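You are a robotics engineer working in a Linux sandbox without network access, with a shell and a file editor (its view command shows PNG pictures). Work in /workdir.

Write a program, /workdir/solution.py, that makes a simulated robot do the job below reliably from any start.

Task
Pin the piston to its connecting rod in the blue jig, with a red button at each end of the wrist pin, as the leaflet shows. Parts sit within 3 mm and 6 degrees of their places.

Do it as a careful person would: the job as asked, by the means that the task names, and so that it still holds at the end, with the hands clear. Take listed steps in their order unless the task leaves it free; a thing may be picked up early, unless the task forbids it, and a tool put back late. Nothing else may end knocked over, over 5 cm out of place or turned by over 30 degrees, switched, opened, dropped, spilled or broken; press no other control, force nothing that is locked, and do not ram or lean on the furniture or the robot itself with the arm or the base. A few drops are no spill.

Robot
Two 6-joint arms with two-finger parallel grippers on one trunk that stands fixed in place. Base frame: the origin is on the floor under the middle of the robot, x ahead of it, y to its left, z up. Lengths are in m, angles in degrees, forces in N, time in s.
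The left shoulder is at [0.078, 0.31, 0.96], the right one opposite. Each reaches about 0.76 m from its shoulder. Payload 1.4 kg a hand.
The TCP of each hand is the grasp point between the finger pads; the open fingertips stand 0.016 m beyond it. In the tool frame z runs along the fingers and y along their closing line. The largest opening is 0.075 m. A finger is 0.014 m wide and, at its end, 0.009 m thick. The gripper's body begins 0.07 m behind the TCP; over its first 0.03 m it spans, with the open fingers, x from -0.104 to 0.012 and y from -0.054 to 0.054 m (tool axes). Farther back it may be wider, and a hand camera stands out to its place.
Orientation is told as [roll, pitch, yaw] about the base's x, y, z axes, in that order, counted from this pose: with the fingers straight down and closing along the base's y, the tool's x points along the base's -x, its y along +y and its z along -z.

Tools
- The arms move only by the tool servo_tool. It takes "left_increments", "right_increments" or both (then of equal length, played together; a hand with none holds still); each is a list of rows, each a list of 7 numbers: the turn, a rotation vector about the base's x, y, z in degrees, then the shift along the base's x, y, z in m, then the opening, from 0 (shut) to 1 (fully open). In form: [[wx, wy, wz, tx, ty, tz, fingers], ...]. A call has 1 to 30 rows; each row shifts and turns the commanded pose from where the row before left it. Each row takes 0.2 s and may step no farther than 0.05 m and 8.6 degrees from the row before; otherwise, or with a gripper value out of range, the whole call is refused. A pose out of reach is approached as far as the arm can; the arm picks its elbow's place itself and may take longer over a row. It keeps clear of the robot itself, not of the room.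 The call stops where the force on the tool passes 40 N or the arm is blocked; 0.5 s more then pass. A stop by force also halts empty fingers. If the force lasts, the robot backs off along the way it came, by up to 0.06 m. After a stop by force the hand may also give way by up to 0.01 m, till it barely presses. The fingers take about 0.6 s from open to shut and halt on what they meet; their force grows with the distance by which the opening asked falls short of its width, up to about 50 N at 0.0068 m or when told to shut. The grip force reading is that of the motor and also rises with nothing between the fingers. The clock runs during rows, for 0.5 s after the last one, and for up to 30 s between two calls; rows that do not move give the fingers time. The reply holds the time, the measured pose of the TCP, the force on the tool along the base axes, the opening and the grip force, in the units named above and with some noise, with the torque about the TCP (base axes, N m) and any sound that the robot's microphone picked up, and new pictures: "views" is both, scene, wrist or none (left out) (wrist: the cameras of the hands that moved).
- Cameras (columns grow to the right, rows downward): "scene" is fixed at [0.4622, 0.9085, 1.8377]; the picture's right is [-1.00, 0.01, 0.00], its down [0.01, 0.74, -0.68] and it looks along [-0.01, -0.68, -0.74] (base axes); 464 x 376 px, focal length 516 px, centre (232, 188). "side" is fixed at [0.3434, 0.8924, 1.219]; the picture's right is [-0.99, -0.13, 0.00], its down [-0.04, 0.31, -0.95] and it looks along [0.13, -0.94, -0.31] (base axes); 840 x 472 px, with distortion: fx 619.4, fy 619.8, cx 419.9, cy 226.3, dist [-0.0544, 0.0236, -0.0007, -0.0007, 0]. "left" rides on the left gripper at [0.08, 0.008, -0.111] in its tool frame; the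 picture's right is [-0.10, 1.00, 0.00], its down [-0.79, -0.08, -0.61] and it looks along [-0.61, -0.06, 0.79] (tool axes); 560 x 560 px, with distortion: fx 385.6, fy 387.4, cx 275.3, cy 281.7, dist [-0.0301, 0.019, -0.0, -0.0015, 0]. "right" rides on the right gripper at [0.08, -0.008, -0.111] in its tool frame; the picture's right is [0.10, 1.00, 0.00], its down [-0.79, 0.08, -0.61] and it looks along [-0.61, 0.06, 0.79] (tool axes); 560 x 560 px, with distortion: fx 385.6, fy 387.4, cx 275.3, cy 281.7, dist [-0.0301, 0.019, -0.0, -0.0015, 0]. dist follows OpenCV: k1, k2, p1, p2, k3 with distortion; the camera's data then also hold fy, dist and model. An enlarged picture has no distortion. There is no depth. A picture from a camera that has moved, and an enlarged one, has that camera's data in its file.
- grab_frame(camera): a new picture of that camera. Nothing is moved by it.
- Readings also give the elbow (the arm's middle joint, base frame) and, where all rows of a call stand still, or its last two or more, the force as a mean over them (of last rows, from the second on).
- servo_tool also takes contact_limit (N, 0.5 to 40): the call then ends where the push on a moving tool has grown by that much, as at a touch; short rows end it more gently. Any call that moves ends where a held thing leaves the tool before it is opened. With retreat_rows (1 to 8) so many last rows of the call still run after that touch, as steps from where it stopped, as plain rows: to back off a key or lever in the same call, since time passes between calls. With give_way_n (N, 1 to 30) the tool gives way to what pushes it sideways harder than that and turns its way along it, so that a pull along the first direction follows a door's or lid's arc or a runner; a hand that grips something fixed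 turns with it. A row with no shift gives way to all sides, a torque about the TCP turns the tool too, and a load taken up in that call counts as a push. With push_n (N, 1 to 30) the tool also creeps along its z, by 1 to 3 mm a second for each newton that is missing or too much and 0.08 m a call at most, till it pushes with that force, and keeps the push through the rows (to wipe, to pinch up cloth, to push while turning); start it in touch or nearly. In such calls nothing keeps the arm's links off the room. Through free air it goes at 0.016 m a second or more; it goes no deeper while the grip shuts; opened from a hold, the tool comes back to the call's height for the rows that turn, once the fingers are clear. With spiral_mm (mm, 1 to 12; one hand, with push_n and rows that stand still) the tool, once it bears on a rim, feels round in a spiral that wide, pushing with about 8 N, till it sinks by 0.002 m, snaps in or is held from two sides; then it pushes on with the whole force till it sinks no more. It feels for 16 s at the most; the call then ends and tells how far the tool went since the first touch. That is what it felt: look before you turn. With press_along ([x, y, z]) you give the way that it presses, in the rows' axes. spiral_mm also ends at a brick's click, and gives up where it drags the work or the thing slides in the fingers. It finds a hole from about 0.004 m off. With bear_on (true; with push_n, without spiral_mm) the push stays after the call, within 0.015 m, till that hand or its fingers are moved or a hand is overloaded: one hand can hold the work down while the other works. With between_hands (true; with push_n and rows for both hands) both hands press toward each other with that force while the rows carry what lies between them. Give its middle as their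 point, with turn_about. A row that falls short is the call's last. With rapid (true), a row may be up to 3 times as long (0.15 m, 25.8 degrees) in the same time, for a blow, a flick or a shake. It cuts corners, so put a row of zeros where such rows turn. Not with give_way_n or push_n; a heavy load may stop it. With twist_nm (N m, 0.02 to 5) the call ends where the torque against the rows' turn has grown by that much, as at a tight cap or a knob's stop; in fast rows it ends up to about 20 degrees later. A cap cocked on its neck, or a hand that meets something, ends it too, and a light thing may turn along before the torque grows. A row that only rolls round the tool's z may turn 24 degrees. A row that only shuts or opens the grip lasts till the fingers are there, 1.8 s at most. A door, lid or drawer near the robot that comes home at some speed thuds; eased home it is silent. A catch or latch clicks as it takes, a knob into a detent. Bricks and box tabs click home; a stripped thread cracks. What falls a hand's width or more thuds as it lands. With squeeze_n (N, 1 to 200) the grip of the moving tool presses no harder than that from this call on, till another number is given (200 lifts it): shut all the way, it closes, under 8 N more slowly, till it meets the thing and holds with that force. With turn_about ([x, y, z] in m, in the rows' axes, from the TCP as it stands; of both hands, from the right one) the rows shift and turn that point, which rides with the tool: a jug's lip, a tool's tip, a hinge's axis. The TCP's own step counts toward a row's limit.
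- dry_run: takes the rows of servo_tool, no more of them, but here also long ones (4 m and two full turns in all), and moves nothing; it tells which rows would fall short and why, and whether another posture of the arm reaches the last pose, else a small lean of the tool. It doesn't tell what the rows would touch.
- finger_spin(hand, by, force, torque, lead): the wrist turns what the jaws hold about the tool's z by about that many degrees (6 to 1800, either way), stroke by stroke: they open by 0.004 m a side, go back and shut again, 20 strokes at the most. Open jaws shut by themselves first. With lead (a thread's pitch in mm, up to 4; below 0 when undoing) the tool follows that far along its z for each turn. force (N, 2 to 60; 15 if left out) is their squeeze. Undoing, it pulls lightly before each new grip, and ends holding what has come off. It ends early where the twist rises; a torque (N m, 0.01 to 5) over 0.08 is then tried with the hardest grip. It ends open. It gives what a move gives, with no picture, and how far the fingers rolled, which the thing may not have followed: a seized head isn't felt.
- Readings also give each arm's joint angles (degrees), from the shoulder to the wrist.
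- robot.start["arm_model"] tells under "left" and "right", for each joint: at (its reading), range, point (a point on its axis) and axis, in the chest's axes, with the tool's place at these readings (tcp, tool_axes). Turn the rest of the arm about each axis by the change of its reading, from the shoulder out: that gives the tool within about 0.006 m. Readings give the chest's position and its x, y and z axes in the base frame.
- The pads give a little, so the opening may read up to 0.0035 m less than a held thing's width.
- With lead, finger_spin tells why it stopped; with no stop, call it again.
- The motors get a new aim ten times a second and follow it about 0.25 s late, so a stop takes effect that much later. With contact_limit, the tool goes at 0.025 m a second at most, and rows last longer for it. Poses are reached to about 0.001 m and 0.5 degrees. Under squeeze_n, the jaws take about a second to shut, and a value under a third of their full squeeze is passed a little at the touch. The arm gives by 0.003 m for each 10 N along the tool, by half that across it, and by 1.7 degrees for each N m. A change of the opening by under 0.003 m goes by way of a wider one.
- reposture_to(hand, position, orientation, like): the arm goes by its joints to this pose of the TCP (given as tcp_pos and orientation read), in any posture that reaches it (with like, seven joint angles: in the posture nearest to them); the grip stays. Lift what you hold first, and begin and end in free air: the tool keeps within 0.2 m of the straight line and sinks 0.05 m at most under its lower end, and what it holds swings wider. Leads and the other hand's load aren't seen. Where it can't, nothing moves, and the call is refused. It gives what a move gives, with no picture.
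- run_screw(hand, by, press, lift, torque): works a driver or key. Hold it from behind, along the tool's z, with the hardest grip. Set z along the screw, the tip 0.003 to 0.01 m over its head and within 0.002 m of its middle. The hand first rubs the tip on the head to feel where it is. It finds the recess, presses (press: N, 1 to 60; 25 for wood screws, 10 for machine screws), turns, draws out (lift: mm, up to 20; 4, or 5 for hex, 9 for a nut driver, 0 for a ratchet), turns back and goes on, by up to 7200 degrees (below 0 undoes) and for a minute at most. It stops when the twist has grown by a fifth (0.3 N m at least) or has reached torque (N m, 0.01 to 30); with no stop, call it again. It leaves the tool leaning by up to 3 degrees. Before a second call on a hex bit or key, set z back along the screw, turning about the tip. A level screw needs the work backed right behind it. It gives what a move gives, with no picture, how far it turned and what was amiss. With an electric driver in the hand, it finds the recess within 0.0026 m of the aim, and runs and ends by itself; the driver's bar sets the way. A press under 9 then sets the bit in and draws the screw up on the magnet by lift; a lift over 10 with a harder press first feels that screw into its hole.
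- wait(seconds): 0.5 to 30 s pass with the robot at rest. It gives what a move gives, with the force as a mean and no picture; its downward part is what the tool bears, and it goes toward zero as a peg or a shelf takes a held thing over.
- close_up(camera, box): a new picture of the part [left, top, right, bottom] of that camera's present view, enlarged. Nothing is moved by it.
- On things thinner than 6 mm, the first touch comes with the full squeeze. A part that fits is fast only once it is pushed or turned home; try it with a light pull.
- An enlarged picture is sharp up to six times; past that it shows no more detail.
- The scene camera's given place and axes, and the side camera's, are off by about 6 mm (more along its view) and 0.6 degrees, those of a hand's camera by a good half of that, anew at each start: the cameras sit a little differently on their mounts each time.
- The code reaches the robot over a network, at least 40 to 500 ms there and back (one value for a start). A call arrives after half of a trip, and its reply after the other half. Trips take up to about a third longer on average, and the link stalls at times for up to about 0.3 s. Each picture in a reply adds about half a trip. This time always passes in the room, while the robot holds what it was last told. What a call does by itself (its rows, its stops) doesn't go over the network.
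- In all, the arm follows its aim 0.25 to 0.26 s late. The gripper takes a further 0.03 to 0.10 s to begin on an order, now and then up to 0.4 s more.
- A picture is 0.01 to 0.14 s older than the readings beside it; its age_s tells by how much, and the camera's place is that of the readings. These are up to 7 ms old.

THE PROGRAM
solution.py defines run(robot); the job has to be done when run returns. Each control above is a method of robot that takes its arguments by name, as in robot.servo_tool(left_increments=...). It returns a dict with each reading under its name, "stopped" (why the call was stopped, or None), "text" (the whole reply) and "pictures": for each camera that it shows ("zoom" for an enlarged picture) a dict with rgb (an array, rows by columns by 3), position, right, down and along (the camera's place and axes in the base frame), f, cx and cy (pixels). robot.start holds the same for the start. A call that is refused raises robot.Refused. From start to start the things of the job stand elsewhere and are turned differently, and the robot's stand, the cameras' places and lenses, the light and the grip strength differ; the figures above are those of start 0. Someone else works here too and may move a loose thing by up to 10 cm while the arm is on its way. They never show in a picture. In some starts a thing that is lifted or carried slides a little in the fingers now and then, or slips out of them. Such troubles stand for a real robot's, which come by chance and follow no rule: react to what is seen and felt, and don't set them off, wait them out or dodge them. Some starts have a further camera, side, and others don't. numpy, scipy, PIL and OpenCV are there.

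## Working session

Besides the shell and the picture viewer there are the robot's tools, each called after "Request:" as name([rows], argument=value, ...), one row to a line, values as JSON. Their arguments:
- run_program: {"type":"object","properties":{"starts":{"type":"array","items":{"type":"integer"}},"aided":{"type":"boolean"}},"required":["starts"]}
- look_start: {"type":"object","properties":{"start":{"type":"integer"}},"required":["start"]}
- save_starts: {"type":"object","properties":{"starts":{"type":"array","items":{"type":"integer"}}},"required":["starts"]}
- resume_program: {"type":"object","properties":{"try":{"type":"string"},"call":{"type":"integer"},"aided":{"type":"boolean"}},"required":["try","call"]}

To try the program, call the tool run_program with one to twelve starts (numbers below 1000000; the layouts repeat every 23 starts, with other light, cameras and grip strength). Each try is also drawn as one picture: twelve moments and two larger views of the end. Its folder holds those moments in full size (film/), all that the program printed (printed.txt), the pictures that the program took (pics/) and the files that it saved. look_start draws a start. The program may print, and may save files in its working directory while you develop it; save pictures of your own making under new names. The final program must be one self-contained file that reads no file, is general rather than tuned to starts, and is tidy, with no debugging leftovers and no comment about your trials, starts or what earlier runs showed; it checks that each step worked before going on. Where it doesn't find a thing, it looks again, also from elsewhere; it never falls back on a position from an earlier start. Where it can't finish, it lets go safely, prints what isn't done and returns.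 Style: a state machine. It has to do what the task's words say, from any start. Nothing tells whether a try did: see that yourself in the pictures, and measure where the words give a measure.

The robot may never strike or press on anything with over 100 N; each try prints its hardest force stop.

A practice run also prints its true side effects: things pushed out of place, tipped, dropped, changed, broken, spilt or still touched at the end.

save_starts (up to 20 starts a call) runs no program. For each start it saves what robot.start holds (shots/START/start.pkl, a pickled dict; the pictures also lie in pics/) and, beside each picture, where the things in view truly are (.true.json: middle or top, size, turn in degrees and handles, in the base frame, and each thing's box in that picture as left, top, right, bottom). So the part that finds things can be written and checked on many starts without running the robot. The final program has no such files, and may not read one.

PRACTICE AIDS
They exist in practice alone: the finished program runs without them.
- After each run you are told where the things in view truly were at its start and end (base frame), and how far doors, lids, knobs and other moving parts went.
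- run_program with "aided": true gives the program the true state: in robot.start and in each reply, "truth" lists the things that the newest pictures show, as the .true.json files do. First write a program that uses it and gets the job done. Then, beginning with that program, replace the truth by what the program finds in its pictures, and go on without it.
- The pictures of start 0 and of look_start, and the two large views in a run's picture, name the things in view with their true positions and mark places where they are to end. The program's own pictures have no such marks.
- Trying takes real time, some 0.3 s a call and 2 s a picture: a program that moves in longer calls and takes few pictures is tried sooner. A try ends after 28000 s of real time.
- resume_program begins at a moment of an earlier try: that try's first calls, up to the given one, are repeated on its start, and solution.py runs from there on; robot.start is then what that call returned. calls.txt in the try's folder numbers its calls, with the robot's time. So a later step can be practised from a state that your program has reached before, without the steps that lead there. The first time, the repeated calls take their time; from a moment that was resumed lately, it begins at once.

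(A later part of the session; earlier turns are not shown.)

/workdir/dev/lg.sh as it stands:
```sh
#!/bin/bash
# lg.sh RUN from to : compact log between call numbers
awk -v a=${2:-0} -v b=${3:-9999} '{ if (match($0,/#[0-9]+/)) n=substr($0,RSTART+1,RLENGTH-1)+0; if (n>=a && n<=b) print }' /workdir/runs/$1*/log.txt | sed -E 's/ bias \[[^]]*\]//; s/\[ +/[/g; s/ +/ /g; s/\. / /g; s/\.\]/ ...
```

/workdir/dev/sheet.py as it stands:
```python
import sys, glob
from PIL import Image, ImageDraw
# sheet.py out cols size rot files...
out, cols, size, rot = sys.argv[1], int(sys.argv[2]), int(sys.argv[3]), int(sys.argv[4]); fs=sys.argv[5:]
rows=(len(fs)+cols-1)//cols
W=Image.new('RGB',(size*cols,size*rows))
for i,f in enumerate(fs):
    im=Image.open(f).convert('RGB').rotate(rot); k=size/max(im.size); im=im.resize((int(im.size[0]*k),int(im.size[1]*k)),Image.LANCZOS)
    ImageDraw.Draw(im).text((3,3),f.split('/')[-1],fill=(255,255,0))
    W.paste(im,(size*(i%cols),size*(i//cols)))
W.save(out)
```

Request:
run_program(starts=[99,100,96,95], aided=true)

```text
start 99: the program ran to its end; ended at 420 s after 112 calls; force stops 0; side effects: none; picture: runs/024_start99/film.png
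truly, at the start (base frame, m): red pin button middle [0.461, 0.208, 0.741], turned -95.0 degrees; forged piston middle [0.518, 0.348, 0.78], turned -2.0 degrees; bushed connecting rod middle [0.369, -0.091, 0.742], turned -16.0 degrees; steel wrist pin middle [0.331, 0.1, 0.761], turned -19.0 degrees; red pin button middle [0.464, 0.044, 0.739], turned -80.0 degrees; scrap tray middle [0.425, 0.53, 0.744], turned -90.0 degrees
truly, at the end (base frame, m): red pin button middle [0.461, 0.208, 0.741], turned -95.0 degrees; forged piston middle [0.564, 0.184, 0.795], turned -89.0 degrees; bushed connecting rod middle [0.369, -0.091, 0.742], turned -16.0 degrees; steel wrist pin middle [0.331, 0.1, 0.761], turned -19.0 degrees; red pin button middle [0.564, 0.176, 0.754], turned 135.0 degrees; piston leaflet middle [0.777, 0.019, 0.863], turned -105.0 degrees; scrap tray middle [0.425, 0.53, 0.744], turned -90.0 degrees; rusty gear middle [0.575, 0.57, 0.764], turned -90.0 degrees; gear carton middle [0.575, 0.57, 0.74], turned -90.0 degrees
Setback: the piston does not sit right.

start 100: the program ran to its end; ended at 423 s after 120 calls; force stops 0; side effects: none; picture: runs/024_start100/film.png
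truly, at the start (base frame, m): red pin button middle [0.48, 0.199, 0.739], turned 44.0 degrees; forged piston middle [0.347, 0.348, 0.781], turned 36.0 degrees; bushed connecting rod middle [0.358, -0.119, 0.742], turned -154.0 degrees; steel wrist pin middle [0.421, 0.088, 0.761], turned -10.0 degrees; red pin button middle [0.399, 0.002, 0.742], turned 65.0 degrees; scrap tray middle [0.376, 0.451, 0.744], turned -94.0 degrees; rusty gear middle [0.525, 0.47, 0.764], turned -90.0 degrees; gear carton middle [0.525, 0.47, 0.74], turned -90.0 degrees; black cover nut middle [0.457, 0.577, 0.827], turned -90.0 degrees; black cover nut middle [0.492, 0.577, 0.827], turned -90.0 degrees; piston leaflet middle [0.72, 0.087, 0.863], turned -78.0 degrees
truly, at the end (base frame, m): red pin button middle [0.516, 0.075, 0.754], turned -42.0 degrees; forged piston middle [0.353, 0.353, 0.781], turned 30.0 degrees; bushed connecting rod middle [0.358, -0.119, 0.742], turned -154.0 degrees; steel wrist pin middle [0.421, 0.088, 0.761], turned -10.0 degrees; red pin button middle [0.399, 0.002, 0.742], turned 65.0 degrees; scrap tray middle [0.377, 0.46, 0.744], turned -95.0 degrees; rusty gear middle [0.525, 0.47, 0.764], turned -90.0 degrees; gear carton middle [0.525, 0.47, 0.74], turned -90.0 degrees; black cover nut middle [0.457, 0.577, 0.827], turned -90.0 degrees; black cover nut middle [0.492, 0.577, 0.827], turned -90.0 degrees; gold pump cover middle [0.475, 0.621, 0.814], turned -90.0 degrees; blue gear housing middle [0.475, 0.621, 0.792], turned -90.0 degrees; piston leaflet middle [0.72, 0.087, 0.863], turned -78.0 degrees
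Setback: the left arm was stopped: stopped in row 12 (left hand): the held thing left the tool; the commanded pose is now the measured one.

start 96: the program ran to its end; ended at 291 s after 88 calls; force stops 0; side effects: pin button is still touched; picture: runs/024_start96/film.png
truly, at the start (base frame, m): red pin button middle [0.571, 0.2, 0.739], turned -100.0 degrees; forged piston middle [0.47, 0.279, 0.781], turned 5.0 degrees; bushed connecting rod middle [0.443, -0.118, 0.742], turned -155.0 degrees; steel wrist pin middle [0.402, 0.111, 0.761], turned -101.0 degrees; red pin button middle [0.502, 0.1, 0.739], turned 172.0 degrees; scrap tray middle [0.475, 0.43, 0.744], turned -90.0 degrees; rusty gear middle [0.625, 0.47, 0.764], turned -90.0 degrees; gear carton middle [0.625, 0.47, 0.74], turned -90.0 degrees
truly, at the end (base frame, m): red pin button middle [0.571, 0.2, 0.739], turned -100.0 degrees; forged piston middle [0.47, 0.279, 0.781], turned 5.0 degrees; bushed connecting rod middle [0.443, -0.118, 0.742], turned -155.0 degrees; steel wrist pin middle [0.402, 0.111, 0.761], turned -101.0 degrees; red pin button middle [0.619, 0.073, 0.763], turned 170.0 degrees; piston leaflet middle [0.842, 0.014, 0.863], turned -90.0 degrees; scrap tray middle [0.475, 0.43, 0.744], turned -90.0 degrees; rusty gear middle [0.625, 0.47, 0.764], turned -90.0 degrees; gear carton middle [0.625, 0.47, 0.74], turned -90.0 degrees
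Setback: the button did not go in.

start 95: the program ran to its end; ended at 337 s after 98 calls; force stops 0; side effects: pin button is still touched; picture: runs/024_start95/film.png
truly, at the start (base frame, m): red pin button middle [0.331, 0.161, 0.739], turned 8.0 degrees; forged piston middle [0.58, 0.238, 0.781], turned 113.0 degrees; bushed connecting rod middle [0.368, -0.159, 0.742], turned -80.0 degrees; steel wrist pin middle [0.472, 0.071, 0.761], turned -62.0 degrees; red pin button middle [0.337, -0.001, 0.739], turned -111.0 degrees; scrap tray middle [0.425, 0.43, 0.744], turned -90.0 degrees; rusty gear middle [0.575, 0.47, 0.764], turned -90.0 degrees; gear carton middle [0.575, 0.47, 0.74], turned -90.0 degrees
truly, at the end (base frame, m): red pin button middle [0.57, 0.073, 0.763], turned 125.0 degrees; forged piston middle [0.58, 0.238, 0.781], turned 113.0 degrees; bushed connecting rod middle [0.368, -0.159, 0.742], turned -80.0 degrees; steel wrist pin middle [0.472, 0.071, 0.761], turned -62.0 degrees; red pin button middle [0.337, -0.001, 0.739], turned -111.0 degrees; piston leaflet middle [0.813, -0.043, 0.863], turned -90.0 degrees; scrap tray middle [0.425, 0.43, 0.744], turned -90.0 degrees; rusty gear middle [0.575, 0.47, 0.764], turned -90.0 degrees; gear carton middle [0.575, 0.47, 0.74], turned -90.0 degrees
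Setback: the button did not go in.
```

```bash
cd /workdir; dev/lg.sh 024_start96 46 80 | grep -v "^ way"; cd runs/024_start96;  python3 ../../dev/sheet.py ../../pics/a.png 4 420 0 $(ls v05[5-9]_?.jpg v06[0-7]_?.jpg | head -8)
```

```text
 look #46 0.5s jig0.81/0.5 cra0.67/0.1 str0.64/0.4 but0.75/1.0 but0.79/0.8 pin0.82/0.3 err [-14.9 -2.6 -1.3]
 route 1.2s l w22 (0.49 0.10 lean 41 to -5)->(0.60 0.07 lean 41 to -2)
== present #46 t=205 cpu=61 step 0
 move #48 l want [112.5 -24.8 14.7] left [-0.1 -0.9 0.4] 0.2d F [0.7 0.8 -0.6] w21.8
 move #50 r want [290.4 312.2 -134.3] left [3.4 -0.6 1.8] 0.5d F [0.6 0.3 -0.5] w75.0
== seat #50 t=233 cpu=62 step 0
 look #52 0.9s jig0.82/0.7 but0.82/0.6 but0.82/1.3 err [-14.3 -4.2 -1 ]
 offset depth 48.5 (mouth 9) aside [0 0.2 0 ] tilt 0.9
 move #53 l want [-0.3 -0.3 -27.6] left [0.1 -1.9 1.3] 0.2d F [-2.5 2.3 -0.2] w21.8
 look #55 0.7s jig0.82/0.7 but0.82/0.8 but0.82/1.3 err [-14.9 -3.9 -0.5]
 offset depth 20.0 (mouth 9) aside [-1.3 -0.3 0 ] tilt 0.6
 move #56 l want [0.1 -1.2 -6.1] left [-0.1 0.4 0.3] 0.1d F [1 0.4 0.1] w21.8
 look #58 0.7s jig0.82/0.7 but0.82/0.8 but0.82/1.3 err [-14.4 -4.7 -0.3]
 offset depth 13.1 (mouth 9) aside [-0.6 0.2 0 ] tilt 0.2
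 move #59 l want [-0.2 -0.6 -9.2] left [-2.7 1.6 -5 ] 0.9d F [1.3 0.2 0.7] push [0 0 0] w21.8
 look #61 0.7s jig0.81/0.7 but0.81/0.8 but0.82/1.3 err [-14.6 -4.1 -0.5]
 offset depth 8.9 (mouth 9) aside [1.8 3.2 0 ] tilt 1.1
 move #62 l want [-2.7 1.8 -5 ] left [-2.9 1.5 -4.1] 0.9d F [-2.7 0.6 0.9] push [0 0 0] w21.8
 look #64 0.9s jig0.82/0.7 but0.81/0.8 but0.82/1.3 err [-14.3 -3.9 -0.6]
 offset depth 8.9 (mouth 9) aside [1.6 3.5 0 ] tilt 0.8
 move #65 l want [-3.2 1.4 -4.9] left [-3.7 1.4 -5.8] 1.0d F [1.1 0.7 0 ] push [0 0 0] w21.8
 look #67 0.9s jig0.82/0.7 but0.80/0.8 but0.83/1.3 err [-14.1 -4.2 -0.5]
 offset depth 8.9 (mouth 9) aside [1.7 3.8 0 ] tilt 1.1
 move #68 l want [-3.4 1.6 -4.9] left [-3.2 1.7 -4.5] 1.2d F [2.5 -0.6 0.6] push [0 0 0] w21.8
 look #70 0.5s jig0.82/0.7 but0.80/0.8 but0.83/1.3 err [-15 -4.5 -0.6]
 offset depth 8.9 (mouth 9) aside [1.8 3.9 0 ] tilt 1.2
 move #71 l want [-3.5 1.6 -4.9] left [-4.1 1.7 -5.4] 1.3d F [-0.6 0.2 -0.2] push [0 0 0] w21.8
 look #73 0.5s jig0.82/0.7 but0.81/0.8 but0.83/1.3 err [-14.4 -4.9 -0.5]
 offset depth 8.9 (mouth 9) aside [1.7 4.6 0 ] tilt 1.3
 move #74 l want [-4.1 1.6 -4.9] left [-3.1 2 -3.8] 0.9d F [1 -0.3 0.7] push [0 0 0] w21.8
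 look #76 0.6s jig0.82/0.6 but0.80/0.8 but0.82/1.3 err [-15 -5.9 -0.6]
 offset depth 8.8 (mouth 9) aside [2.1 4.1 0 ] tilt 0.9
 move #77 l want [-3.8 2 -4.9] left [-4.9 2.7 -6.1] 1.4d F [1 0.1 0.1] push [0 0 0] w21.8
 look #79 0.6s jig0.82/0.7 but0.80/0.8 but0.82/1.3 err [-14.9 -7.5 -0.5]
 offset depth 8.9 (mouth 9) aside [2.6 4.6 0 ] tilt 1.3
 move #80 l want [-4.1 2.5 -4.9] left [-3 1.6 -4 ] 0.9d F [0.8 0 0.6] push [0 0 0] w21.8
```

View /workdir/pics/a.png

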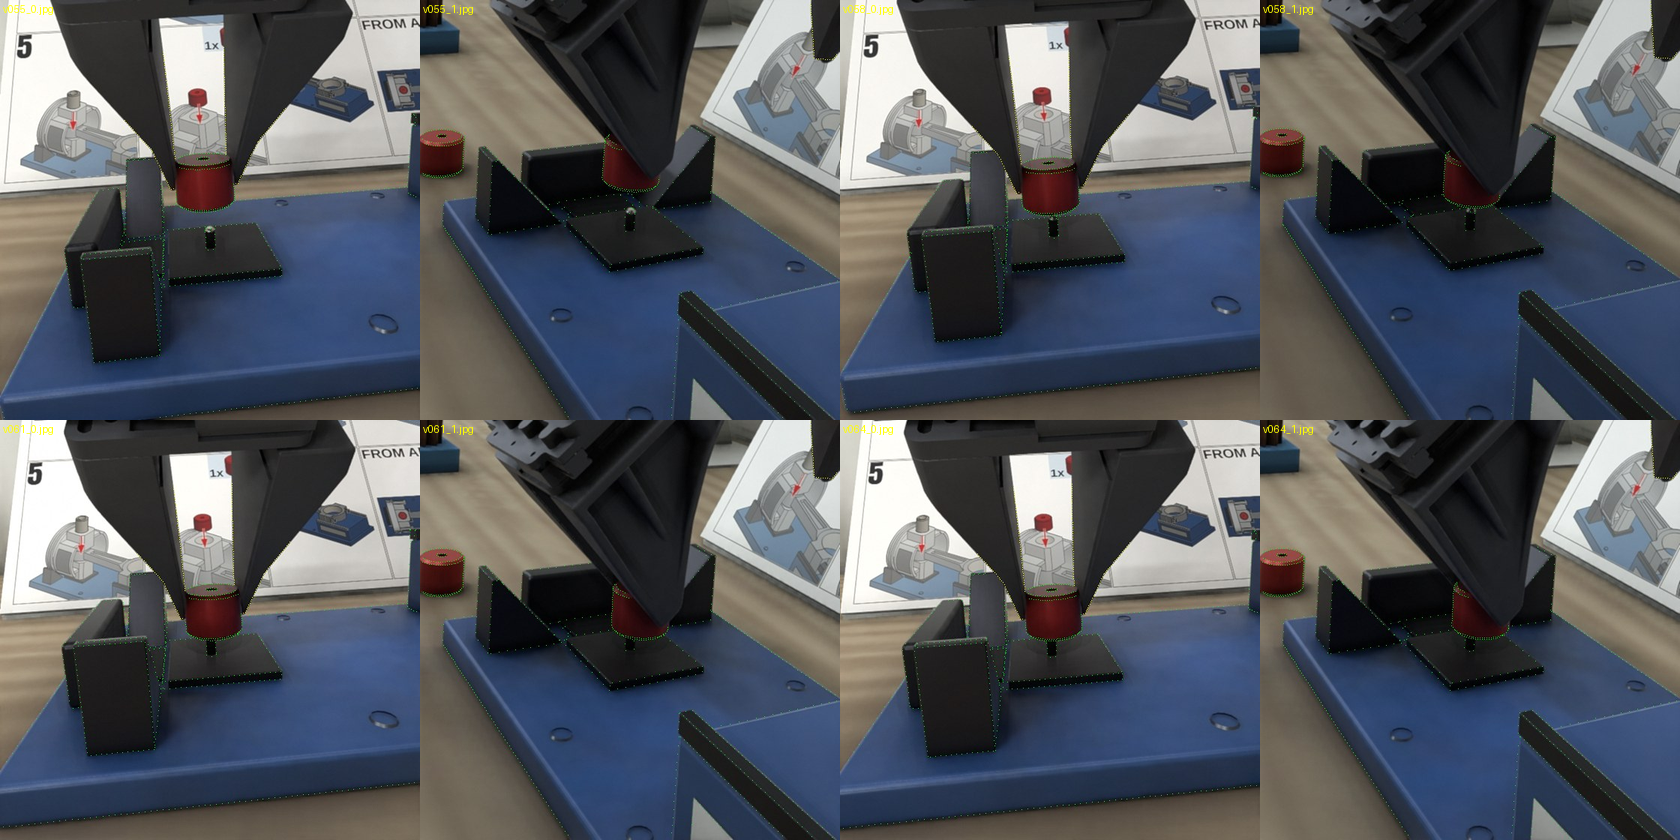

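```bash
cd /workdir; dev/lg.sh 024_start99 72 120 | grep -v "^ way" | grep -v "^ look" ; dev/lg.sh 024_start100 104 120 | grep -v "^ way"; cd runs;  python3 ../dev/sheet.py ../pics/a.png 4 420 0 $(ls 024_start99/v*_?.jpg | tail -4) $(ls 024_start100/v*_?.jpg | tail -5 | sed 2d)
```

```text
 move #72 l want [0 0 0] left [-0.9 0.5 -4.4] 0.5d F [2.6 -1 -0.9] push [0 0 0] w21.8
 move #74 l want [-1.6 -6.2 49.6] left [0.2 1.4 -2.7] 0.3d F [-4.5 1.6 -0.3] w33.9
== check #74 t=306 cpu=69 step 0
 offset depth 0.4 (mouth 9) aside [0.2 0.1 0 ] tilt 1.1
== choose #76 t=306 cpu=70 step 1
== fetch #76 t=306 cpu=70 step 1
 route 1.7s l w57 (0.50 0.36 lean 20 to 94)->(0.55 0.20 lean 20 to 3)
 move #78 l want [-48.6 166.6 40.7] left [-1.7 1.2 -4.2] 0.5d F [-5.2 -0.7 0.6] w73.0
 move #80 l want [-2.1 8.1 -35.7] left [-0.3 -0.1 -3.3] 0.6d F [-3.5 -0.1 -0.6] w73.0
 move #82 l want [-1.3 3.7 -21 ] left [0.8 0.9 -0.1] 0.3d F [-4.8 0.4 0.2] w73.0
 move #85 l want [0 0 50] left [0.7 -0.2 3.6] 0.2d F [4.8 0.7 -4.8] w56.7
== carry #85 t=344 cpu=74 step 1
 route 0.9s l w57 (0.50 0.36 lean 20 to 97)->(0.55 0.20 lean 20 to 2)
== present #86 t=344 cpu=75 step 1
 move #88 l want [54.2 -159.1 29.4] left [1.1 0 4.7] 0.7d F [-0.1 -0.3 -5.5] w56.7
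 move #90 r want [198.3 15 -46.2] left [5 3.3 -7.2] 1.9d F [-2.4 -1.8 -0.2] w75.0
== seat #90 t=372 cpu=76 step 1
 offset depth 54.5 (mouth 18) aside [0.3 -3.6 0 ] tilt 0.8
 move #93 l want [2.8 0.2 -24.5] left [0.7 -0.6 2.1] 0.6d F [-1.7 0.3 -4.6] w56.7
 offset depth 27.2 (mouth 18) aside [-0.7 -2 0 ] tilt 0.7
 move #96 l want [1.1 -0.2 -4.3] left [0.7 0.8 -1.7] 0.2d F [3.9 -2.4 -5.6] w56.7
 offset depth 23.7 (mouth 18) aside [1.6 -1.6 0 ] tilt 0.3
 move #99 l want [1.3 1.5 -0.7] left [0.5 0.5 -1.2] 0.1d F [-3.2 1.3 -5.7] w56.7
 offset depth 24.4 (mouth 18) aside [0 -0.5 0 ] tilt 0.1
 move #102 l want [0.5 -0.1 -11.4] left [0 -0.1 -1.2] 0.2d F [-4.2 1.1 -5.2] push [0 0 0] w56.7
 offset depth 14.7 (mouth 18) aside [0.2 -0.1 0 ] tilt 0.3
 move #105 l want [0.2 -0.2 -15 ] left [0.6 -1 -0.6] 0.4d F [-1.9 0.8 -4.4] push [0 0 0] w56.7
 offset depth 0.1 (mouth 18) aside [0.2 -0.6 0 ] tilt 0.4
 move #108 l want [0 0 0] left [1.5 0.1 1 ] 0.4d F [-0.5 0 -0.8] push [0 0 0] w56.7
 move #110 l want [-8.9 -0.3 49.2] left [-2.7 -1.2 -5.8] 0.9d F [1.2 -0.1 0.1] w68.9
== check #110 t=419 cpu=80 step 1
 offset depth -1.0 (mouth 18) aside [-0.4 -2.5 0 ] tilt 0.4
 >> Setback: the piston does not sit right.
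end 112 418.8 80.964017232
 look #105 0.9s jig0.78/1.0 rod0.76/0.8 but0.83/1.6 but0.83/1.0 pin0.76/1.1 err [1.7 -4.2 -0.8]
 offset depth 0.0 (mouth 9) aside [0.1 0.7 0 ] tilt 0.7
== choose #105 t=360 cpu=79 step 1
== fetch #105 t=360 cpu=79 step 1
 route 1.2s l w57 (0.37 0.33 lean 30 to 123 back)->(0.42 -0.28 lean 60 to -90) | r w57 (0.42 -0.28 lean 40 to 90)->(0.51 0.08 lean 40 to -2)
 move #108 l want [-140.9 220.9 16.7] left [0.4 -0.6 0.5] 0.5d F [1 -0.2 -0.3] w72.8
 look #109 0.3s pis0.81/1.0 cra0.81/0.1 err [10.9 0.4 -1.6]
 move #110 l want [-8.7 7.3 -29.7] left [0.1 0.6 0.1] 0.1d F [-3.7 0.8 0.4] w72.8
 look #111 0.2s pis0.81/1.0 err [10.4 0.7 -1.6]
 move #112 l want [-3.3 4.8 -17.3] left [0 -0.1 -1 ] 0.1d F [1 -0.5 -0.3] w72.8
 look #113 0.3s pis0.81/1.0 err [10.1 1.2 -1.4]
 move #115 l want [0 0 50] left [-0.4 1.2 4.2] 0.9d F [-2.1 0.7 -5 ] w56.9
== carry #115 t=400 cpu=82 step 1
 look #116 0.3s pis0.80/1.0 err [9 0.2 -0.3]
 route 1.3s l w57 (0.37 0.32 lean 30 to 125 back)->(0.42 -0.28 lean 60 to -90) | r w57 (0.42 -0.28 lean 40 to 90)->(0.51 0.08 lean 40 to -2)
== park #116 t=400 cpu=84 step 1
 move #119 r want [-169.5 -472.4 168.8] left [-5.3 9.6 2.4] 0.4d F [0.6 0.1 0.8] w74.8
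 !! 120 stopped in row 12 (left hand): the held thing left the tool; the commanded pose is now the measured one None
 TEXT 120 stopped in row 12 (left hand): the held thing left the tool; the commanded pose is now the measured one
 move #120 l want [46.6 -598.1 31.3] left [52.1 -604.2 -0.9] 96.8d F [-1.6 0.2 0.2] w0.0
 >> Setback: the left arm was stopped: stopped in row 12 (left hand): the held thing left the tool; the commanded pose is now the measured one.
end 120 423.0 85.503403183
```

View /workdir/pics/a.png

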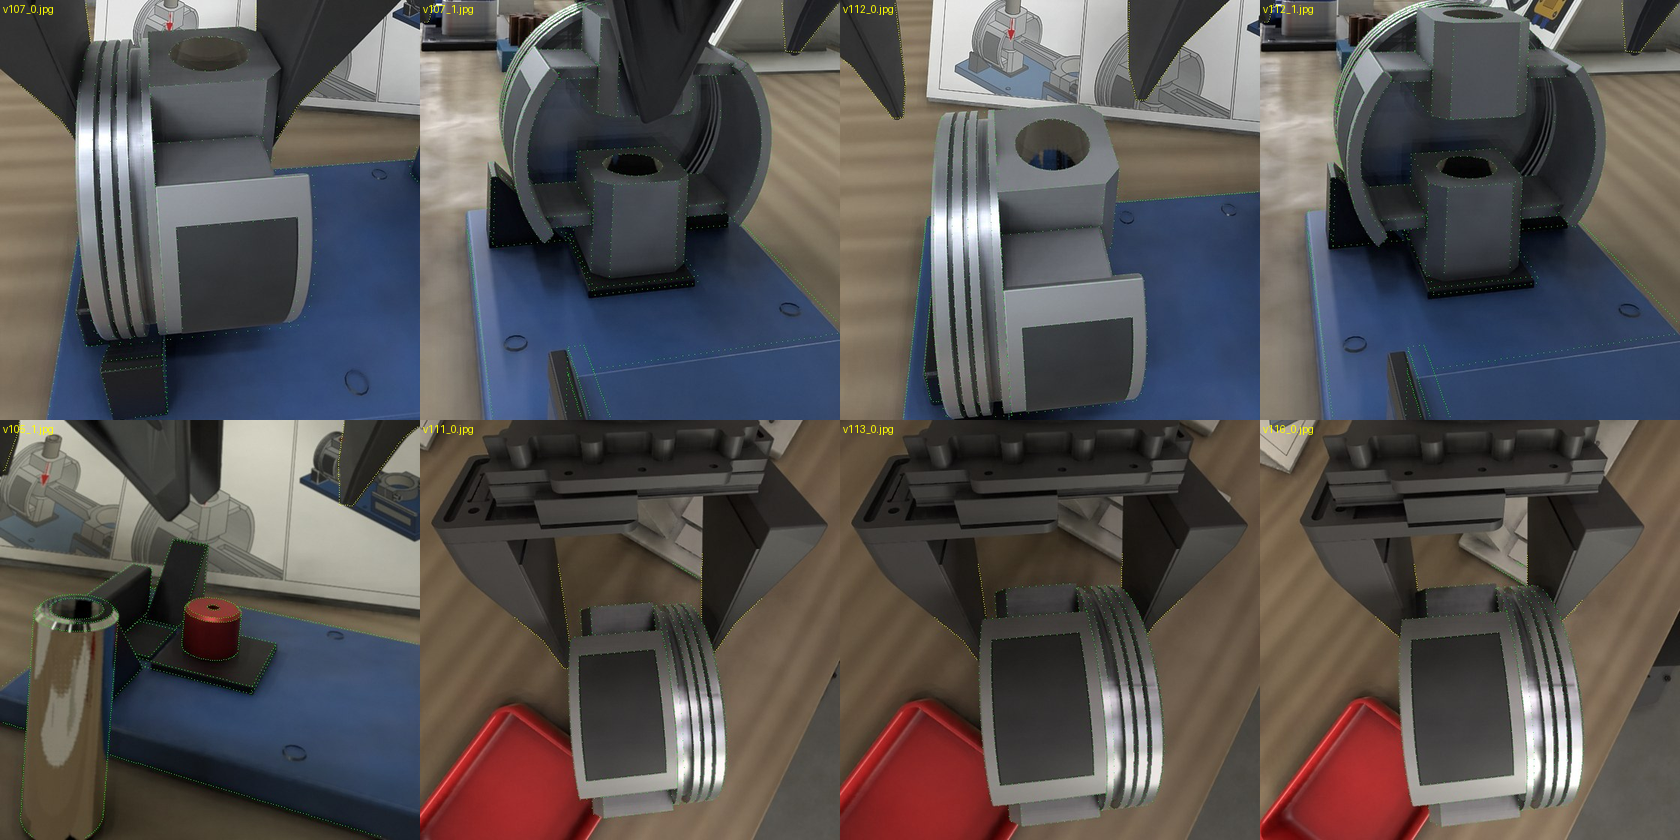

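```bash
cd /workdir && ls && wc -l src/*.py dev/wrap.py && cat src/10_geom.py src/20_shapes.py
```

```text
__pycache__
dev
pics
runs
shots
solution.py
src
start0
  220 src/10_geom.py
   94 src/20_shapes.py
  351 src/30_fit.py
  130 src/35_find.py
   79 src/40_kin.py
  148 src/45_arm.py
  251 src/50_world.py
  242 src/60_plan.py
  221 src/70_job.py
  115 dev/wrap.py
 1851 total
import copy
import functools
import itertools

import cv2
import numpy as np
from scipy import ndimage
from scipy.spatial.distance import cdist
from scipy.spatial.transform import Rotation

MM = 1e-3
X, Y, Z = np.eye(3)


class Setback(Exception):
    """A step did not go as meant."""


# ---------------------------------------------------------------- poses

def unit(v):
    return v / np.maximum(np.linalg.norm(v, axis=-1, keepdims=True), 1e-12)


def turn(axis, degrees):
    return cv2.Rodrigues(unit(np.asarray(axis, float)) * np.radians(degrees))[0]


def rotvec(R):
    return Rotation.from_matrix(R).as_rotvec()


def square_up(R):
    u, _, vt = np.linalg.svd(R)
    return u @ vt


def pose(p=(0, 0, 0), R=None):
    T = np.eye(4)
    T[:3, 3] = p
    if R is not None:
        T[:3, :3] = R
    return T


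def inv(T):
    return pose(-T[:3, :3].T @ T[:3, 3], T[:3, :3].T)


def apply(T, points):
    return np.asarray(points) @ T[:3, :3].T + T[:3, 3]


def moved(T, step):
    """T shifted by step[:3] and turned by step[3:] about its own origin."""
    step = np.r_[step, np.zeros(6 - len(step))]
    return pose(T[:3, 3] + step[:3], cv2.Rodrigues(step[3:])[0] @ T[:3, :3])


def gap(A, B):
    """The step that takes pose A to pose B."""
    return np.r_[B[:3, 3] - A[:3, 3], rotvec(B[:3, :3] @ A[:3, :3].T)]


def swing(a, b):
    """The smallest rotation that takes direction a to direction b."""
    axis = np.cross(a, b)
    if np.linalg.norm(axis) < 1e-9:
        return np.eye(3) if a @ b > 0 else turn(np.cross(a, [0.6, 0.48, 0.64]), 180)
    return turn(axis, np.degrees(np.arctan2(np.linalg.norm(axis), a @ b)))


def angle(a, b):
    return np.degrees(np.arccos(np.clip(unit(a) @ unit(b), -1, 1)))


def heading(v):
    return np.degrees(np.arctan2(v[1], v[0]))


def wrap(degrees, period=360):
    return (degrees + period / 2) % period - period / 2


def spread(shift_mm, turn_degrees):
    """A covariance of a pose from its standard deviations."""
    return np.diag(np.r_[np.ones(3) * shift_mm * MM, np.radians(np.ones(3) * turn_degrees)] ** 2)


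def hinged(cov, lever):
    """The same covariance for an origin that lies at lever from the centre of the turns."""
    J = np.eye(6)
    J[:3, 3:] = np.cross(np.eye(3), lever).T
    return J @ cov @ J.T


# ---------------------------------------------------------------- shapes

def circle(r, n=48, centre=(0, 0), span=None):
    a = np.arange(n) * 2 * np.pi / n if span is None else np.radians(np.linspace(*span, n))
    return np.c_[centre[0] + r * np.cos(a), centre[1] + r * np.sin(a)]


def rectangle(x0, x1, y0, y1, r=0.0):
    if r == 0:
        return np.array([[x1, y1], [x0, y1], [x0, y0], [x1, y0]], float)
    corners = rectangle(x0 + r, x1 - r, y0 + r, y1 - r)
    return np.vstack([circle(r, 4, c, (90 * i, 90 * i + 90)) for i, c in enumerate(corners)])


def ring(outline, level, axis=2):
    return np.insert(np.asarray(outline, float), axis, level, axis=1)


class Shape:
    """Edges for matching pictures and convex solids for hiding and clearance. Built in mm."""

    def __init__(self, skin=-0.3):
        self.skin = skin * MM
        self.edge_list, self.solid_list, self.corner_list = [], [], []

    def loft(self, rings, edges=True, solid=True):
        P = np.array(rings, float) * MM
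        Q = np.roll(P, -1, 1)
        area = np.cross(P[0] - P[0].mean(0), Q[0] - P[0].mean(0)).sum(0)
        sign = np.sign(area @ (P[-1].mean(0) - P[0].mean(0)))
        sides = unit(sign * np.cross(Q[1:] - P[:-1], P[1:] - Q[:-1]))
        cap = np.broadcast_to(unit(sign * area), (1, *P.shape[1:]))
        N = np.concatenate([-cap, sides, cap])
        if edges:
            for group in ((P, Q, N[:-1], N[1:]), (P[:-1], P[1:], np.roll(sides, 1, 1), sides)):
                self.edge_list.append(np.stack(group, -2).reshape(-1, 4, 3))
        if solid:
            normals = np.vstack([N[0, :1], N[-1, :1], sides.reshape(-1, 3)])
            self.solid_list.append(np.c_[normals, (P.reshape(-1, 3) @ normals.T).max(0)])
            self.corner_list.append(P.reshape(-1, 3))
        return self

    def prism(self, outline, low, high, axis=2, **flags):
        return self.loft([ring(outline, low, axis), ring(outline, high, axis)], **flags)

    def box(self, x0, x1, y0, y1, z0, z1, r=0.0, **flags):
        if r == 0:
            return self.prism(rectangle(x0, x1, y0, y1), z0, z1, **flags)
        steps = [(r * (1 - np.sin(a)), r * (1 - np.cos(a))) for a in np.radians([5, 30, 60, 90])]
        levels = [(i, z0 + h) for i, h in steps] + [(i, z1 - h) for i, h in steps[::-1]]
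        rings = [ring(rectangle(x0 + i, x1 - i, y0 + i, y1 - i, r - i), z) for i, z in levels]
        i = 0.45 * r
        return self.loft(rings, solid=False).box(x0 + i, x1 - i, y0 + i, y1 - i, z0 + i, z1 - i, edges=False)

    def lathe(self, profile, centre=(0, 0), axis=2, n=48, **flags):
        return self.loft([ring(circle(r, n, centre), h, axis) for r, h in profile], **flags)

    def line(self, points, normals, closed=True):
        """An outline drawn on a face."""
        P = np.array(points, float) * MM
        N = np.broadcast_to(normals, P.shape)
        E = np.stack([P, np.roll(P, -1, 0), N, 0 * N], 1)
        self.edge_list.append(E if closed else E[:-1])
        return self

    def done(self):
        E = np.concatenate(self.edge_list)
        self.a, self.b, self.n1, self.n2 = E.transpose(1, 0, 2)
        self.drawn = ~self.n2.any(1)
        self.crease = (self.n1 * self.n2).sum(1) < np.cos(np.radians(33))
        self.planes = np.vstack(self.solid_list)
        self.firsts = np.cumsum([0] + [len(s) for s in self.solid_list[:-1]])
        self.corners = np.vstack(self.corner_list)
        self.middle = (self.corners.min(0) + self.corners.max(0)) / 2
        self.radius = np.linalg.norm(self.corners - self.middle, axis=1).max()
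        return self

    def facing(self, eye):
        """The edges that would show from the eye if nothing stood before them."""
        sight = unit(eye - (self.a + self.b) / 2)
        front1, front2 = (self.n1 * sight).sum(1), (self.n2 * sight).sum(1)
        return np.flatnonzero(np.where(self.drawn, front1 > 0.15, ((front1 > 0) != (front2 > 0)) | self.crease & (front1 > 0)))

    def distance(self, points):
        """A lower bound of the distance to the solids; negative inside."""
        d = points @ self.planes[:, :3].T - self.planes[:, 3]
        return np.maximum.reduceat(d, self.firsts, 1).min(1)

    def hides(self, points, eye, skin=0.15 * MM):
        """Whether the solids, shrunk by skin, stand between each point and the eye."""
        ray = eye - points
        along = np.clip(((self.middle - points) * ray).sum(1) / (ray * ray).sum(1), 0, 1)
        near = np.linalg.norm(points + along[:, None] * ray - self.middle, axis=1) < self.radius - min(skin, 0)
        hidden = np.zeros(len(points), bool)
        if near.any():
            planes = self.planes.astype(np.float32)
            a = points[near].astype(np.float32) @ planes[:, :3].T - (planes[:, 3] - np.float32(skin))
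            b = (self.planes[:, :3] @ eye - self.planes[:, 3] + skin).astype(np.float32)
            with np.errstate(divide='ignore', invalid='ignore'):
                t = a / (a - b)
            enter = np.maximum.reduceat(np.where(a > 0, np.where(b > 0, 2, t), 0), self.firsts, 1)
            leave = np.minimum.reduceat(np.where((b > 0) & (a <= 0), t, 1), self.firsts, 1)
            hidden[near] = (enter < leave).any(1)
        return hidden


class Balls:
    """A rough shape made of balls (x, y, z, radius; in m)."""

    skin = 0.0

    def __init__(self, balls):
        self.centres, self.radii = balls[:, :3], balls[:, 3]
        self.middle = self.centres.mean(0)
        self.radius = (np.linalg.norm(self.centres - self.middle, axis=1) + self.radii).max()

    def distance(self, points):
        return (np.linalg.norm(points[:, None] - self.centres, axis=2) - self.radii).min(1)

    def hides(self, points, eye, skin):
        ray, offset = points - eye, self.centres - eye
        square = (ray * ray).sum(1, keepdims=True)
        along = np.clip(ray @ offset.T / square, 0, 1)
        return ((offset ** 2).sum(1) - along * (2 * ray @ offset.T - along * square) < self.radii ** 2).any(1)


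# ---------------------------------------------------------------- the things (mm)

def piston_shape():
    """Origin on the pin's bore; x from crown to skirt, z along the bore."""
    s = Shape().lathe([(50.2, -38.2), (51, -37.4), (51, -18.6)], axis=0, n=72)
    for x in (-33.6, -32.2, -29.1, -27.7, -24.9, -21.0):
        s.line(ring(circle(51, 72), x, 0), ring(circle(1, 72), 0, 0))
    boss = [(-18.6, -19.1), (13.3, -19.1), (19.2, -13.2), (19.2, 13.2), (13.3, 19.1), (-18.6, 19.1)]
    for g in (1, -1):
        s.prism(boss, g * 13.1, g * 49.8)
        s.line(ring(circle(12.2), g * 49.8), g * Z).line(ring(circle(12.2), g * 13.1), -g * Z)
        outer, inner = (g * circle(r, 17, span=(-39.8, 39.8)) for r in (51, 46.4))
        s.prism(np.vstack([outer, inner[::-1]]), -18.6, 20.9, axis=0, solid=False)
        for k in range(0, 16, 4):
            s.prism([*outer[k:k + 5:2], 1.003 * inner[k + 4], 1.003 * inner[k]], -18.6, 20.9, axis=0, edges=False)
        arc = g * circle(51, 13, span=(-28, 28))
        patch = np.vstack([ring(arc, -14.1, 0), ring(arc[::-1], 17, 0)])
        s.line(patch, unit(patch * [0, 1, 1]))
        for h in (1, -1):
            s.box(-18.6, 12.8, h * 19.1, h * 40, g * 26.4, g * 30.9)
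    return s.done()


def rod_shape():
    """Origin in the middle of the small end; x towards the big end, z along the bores."""
    s = Shape().lathe([(15.9, -12), (17.2, -10.7), (17.2, 10.7), (15.9, 12)])
    side = np.vstack([circle(37, 12, span=(0, 55)), [(21, 44), (-21, 44)], circle(37, 12, span=(125, 180))])
    s.prism(np.vstack([side[:-1], -side[:-1]]) + [145.4, 0], -12, 12, solid=False)
    s.lathe([(37, -12), (37, 12)], centre=(145.4, 0), n=24, edges=False).box(124.4, 166.4, -44, 44, -12, 12, edges=False)
    flank = np.array([(12, 9), (100.3, 12.8), (118, 24.9)])
    s.prism(np.vstack([flank, flank[::-1] * [1, -1]]), -7.3, 7.3, solid=False)
    for part in (flank[:2], flank[1:]):
        s.prism(np.vstack([part, part[::-1] * [1, -1]]), -7.3, 7.3, edges=False)
    for g in (1, -1):
        for outline in (circle(12.2), circle(13.6), circle(28.1, 64, (145.4, 0))):
            s.line(ring(outline, g * 12), g * Z)
        s.line(ring([(26, -5.3), (98, -8.6), (98, 8.6), (26, 5.3)], g * 7.3), g * Z)
        s.lathe([(6, 166.4), (6, 174)], centre=(g * 36, 0), axis=0, n=6, edges=False)
    return s.done()


def plug_shape(radius, half, chamfer, hole):
    s = Shape().lathe([(radius - chamfer, -half), (radius, chamfer - half), (radius, half - chamfer), (radius - chamfer, half)])
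    return s.line(ring(circle(hole), half), Z).line(ring(circle(hole), -half), -Z).done()


def add_seat(s, top):
    """The pads and V-blocks on which the piston lies."""
    s.box(-19.3, 23.6, -20.7, 20.7, top, top + 2.8).box(-38, -19.8, -14.9, 14.9, top, top + 1.5)
    for g in (1, -1):
        s.prism([(g * 21.2, top), (g * 53.4, top), (g * 53.4, top + 30.1), (g * 50.6, top + 30.1)], -37.6, -20.1, axis=0)
    return s


def jig_shape():
    """Origin under the peg; x towards the platform for the big end."""
    s = add_seat(Shape().box(-59.3, 233.4, -61.3, 61.3, 0, 12.2, 1.5), 12.2)
    s.box(-49.5, -38.7, -29.5, 29.5, 12.2, 34.5, 1.5).box(117.6, 226.5, -51.4, 51.4, 12.2, 51.4, 1)
    for g in (1, -1):
        s.box(117.6, 226.5, g * 47.6, g * 51.3, 51.4, 57)
    s.lathe([(1.95, 15), (1.95, 23.1), (1.15, 23.9)], n=16)
    return s.line(ring(rectangle(127, 217.3, 21.5, 39.8), -51.4, 1), -Y).done()


def cradle_shape():
    return add_seat(Shape().box(-49.2, 34.4, -57.2, 57.2, 0, 7.6, 1.5), 7.6).done()


def strip_shape():
    s = Shape().box(-68.6, 68.6, -20.9, 20.9, 0, 7.6, 1.5).lathe([(6.5, 7.6), (6.5, 21), (4.2, 22.7)], n=24)
    for x in (-47.8, 47.8):
        s.lathe([(1.9, 7.6), (1.9, 15), (1, 16)], centre=(x, 0), n=12)
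    return s.done()


FINGER = np.array([(15, -4.7, 7.1, -0.25, 2.65), (-11.4, -28.8, 7.2, 0.8, 7.3), (-28, -42.2, 7.3, 1.5, 14.2),
                   (-45, -72, 8, 2, 26), (-61, -94, 8, 2, 26)])  # z, from x, to x, inner and outer face


@functools.lru_cache(maxsize=32)
def hand_shape(width):
    """The gripper in its tool frame; only the outline of the fingers' ends is matched."""
    s, h = Shape(skin=-1.5), width / 2
    for g in (1, -1):
        rings = [ring(rectangle(x0, x1, g * (h + inner), g * (h + outer)), z) for z, x0, x1, inner, outer in FINGER]
        s.loft(rings[:3], solid=False)
        for k in range(len(rings) - 1):
            s.loft(rings[k:k + 2], edges=False)
    s.edge_list = [E[E[:, :2, 2].max(1) > FINGER[2, 0] * MM + 1e-6] for E in s.edge_list]
    s.box(-98, 10, -h - 22, h + 22, -70, -55, edges=False).box(-104, 12, -54, 54, -100, -70, edges=False).done()
    s.crease[:] = False
    return s
```

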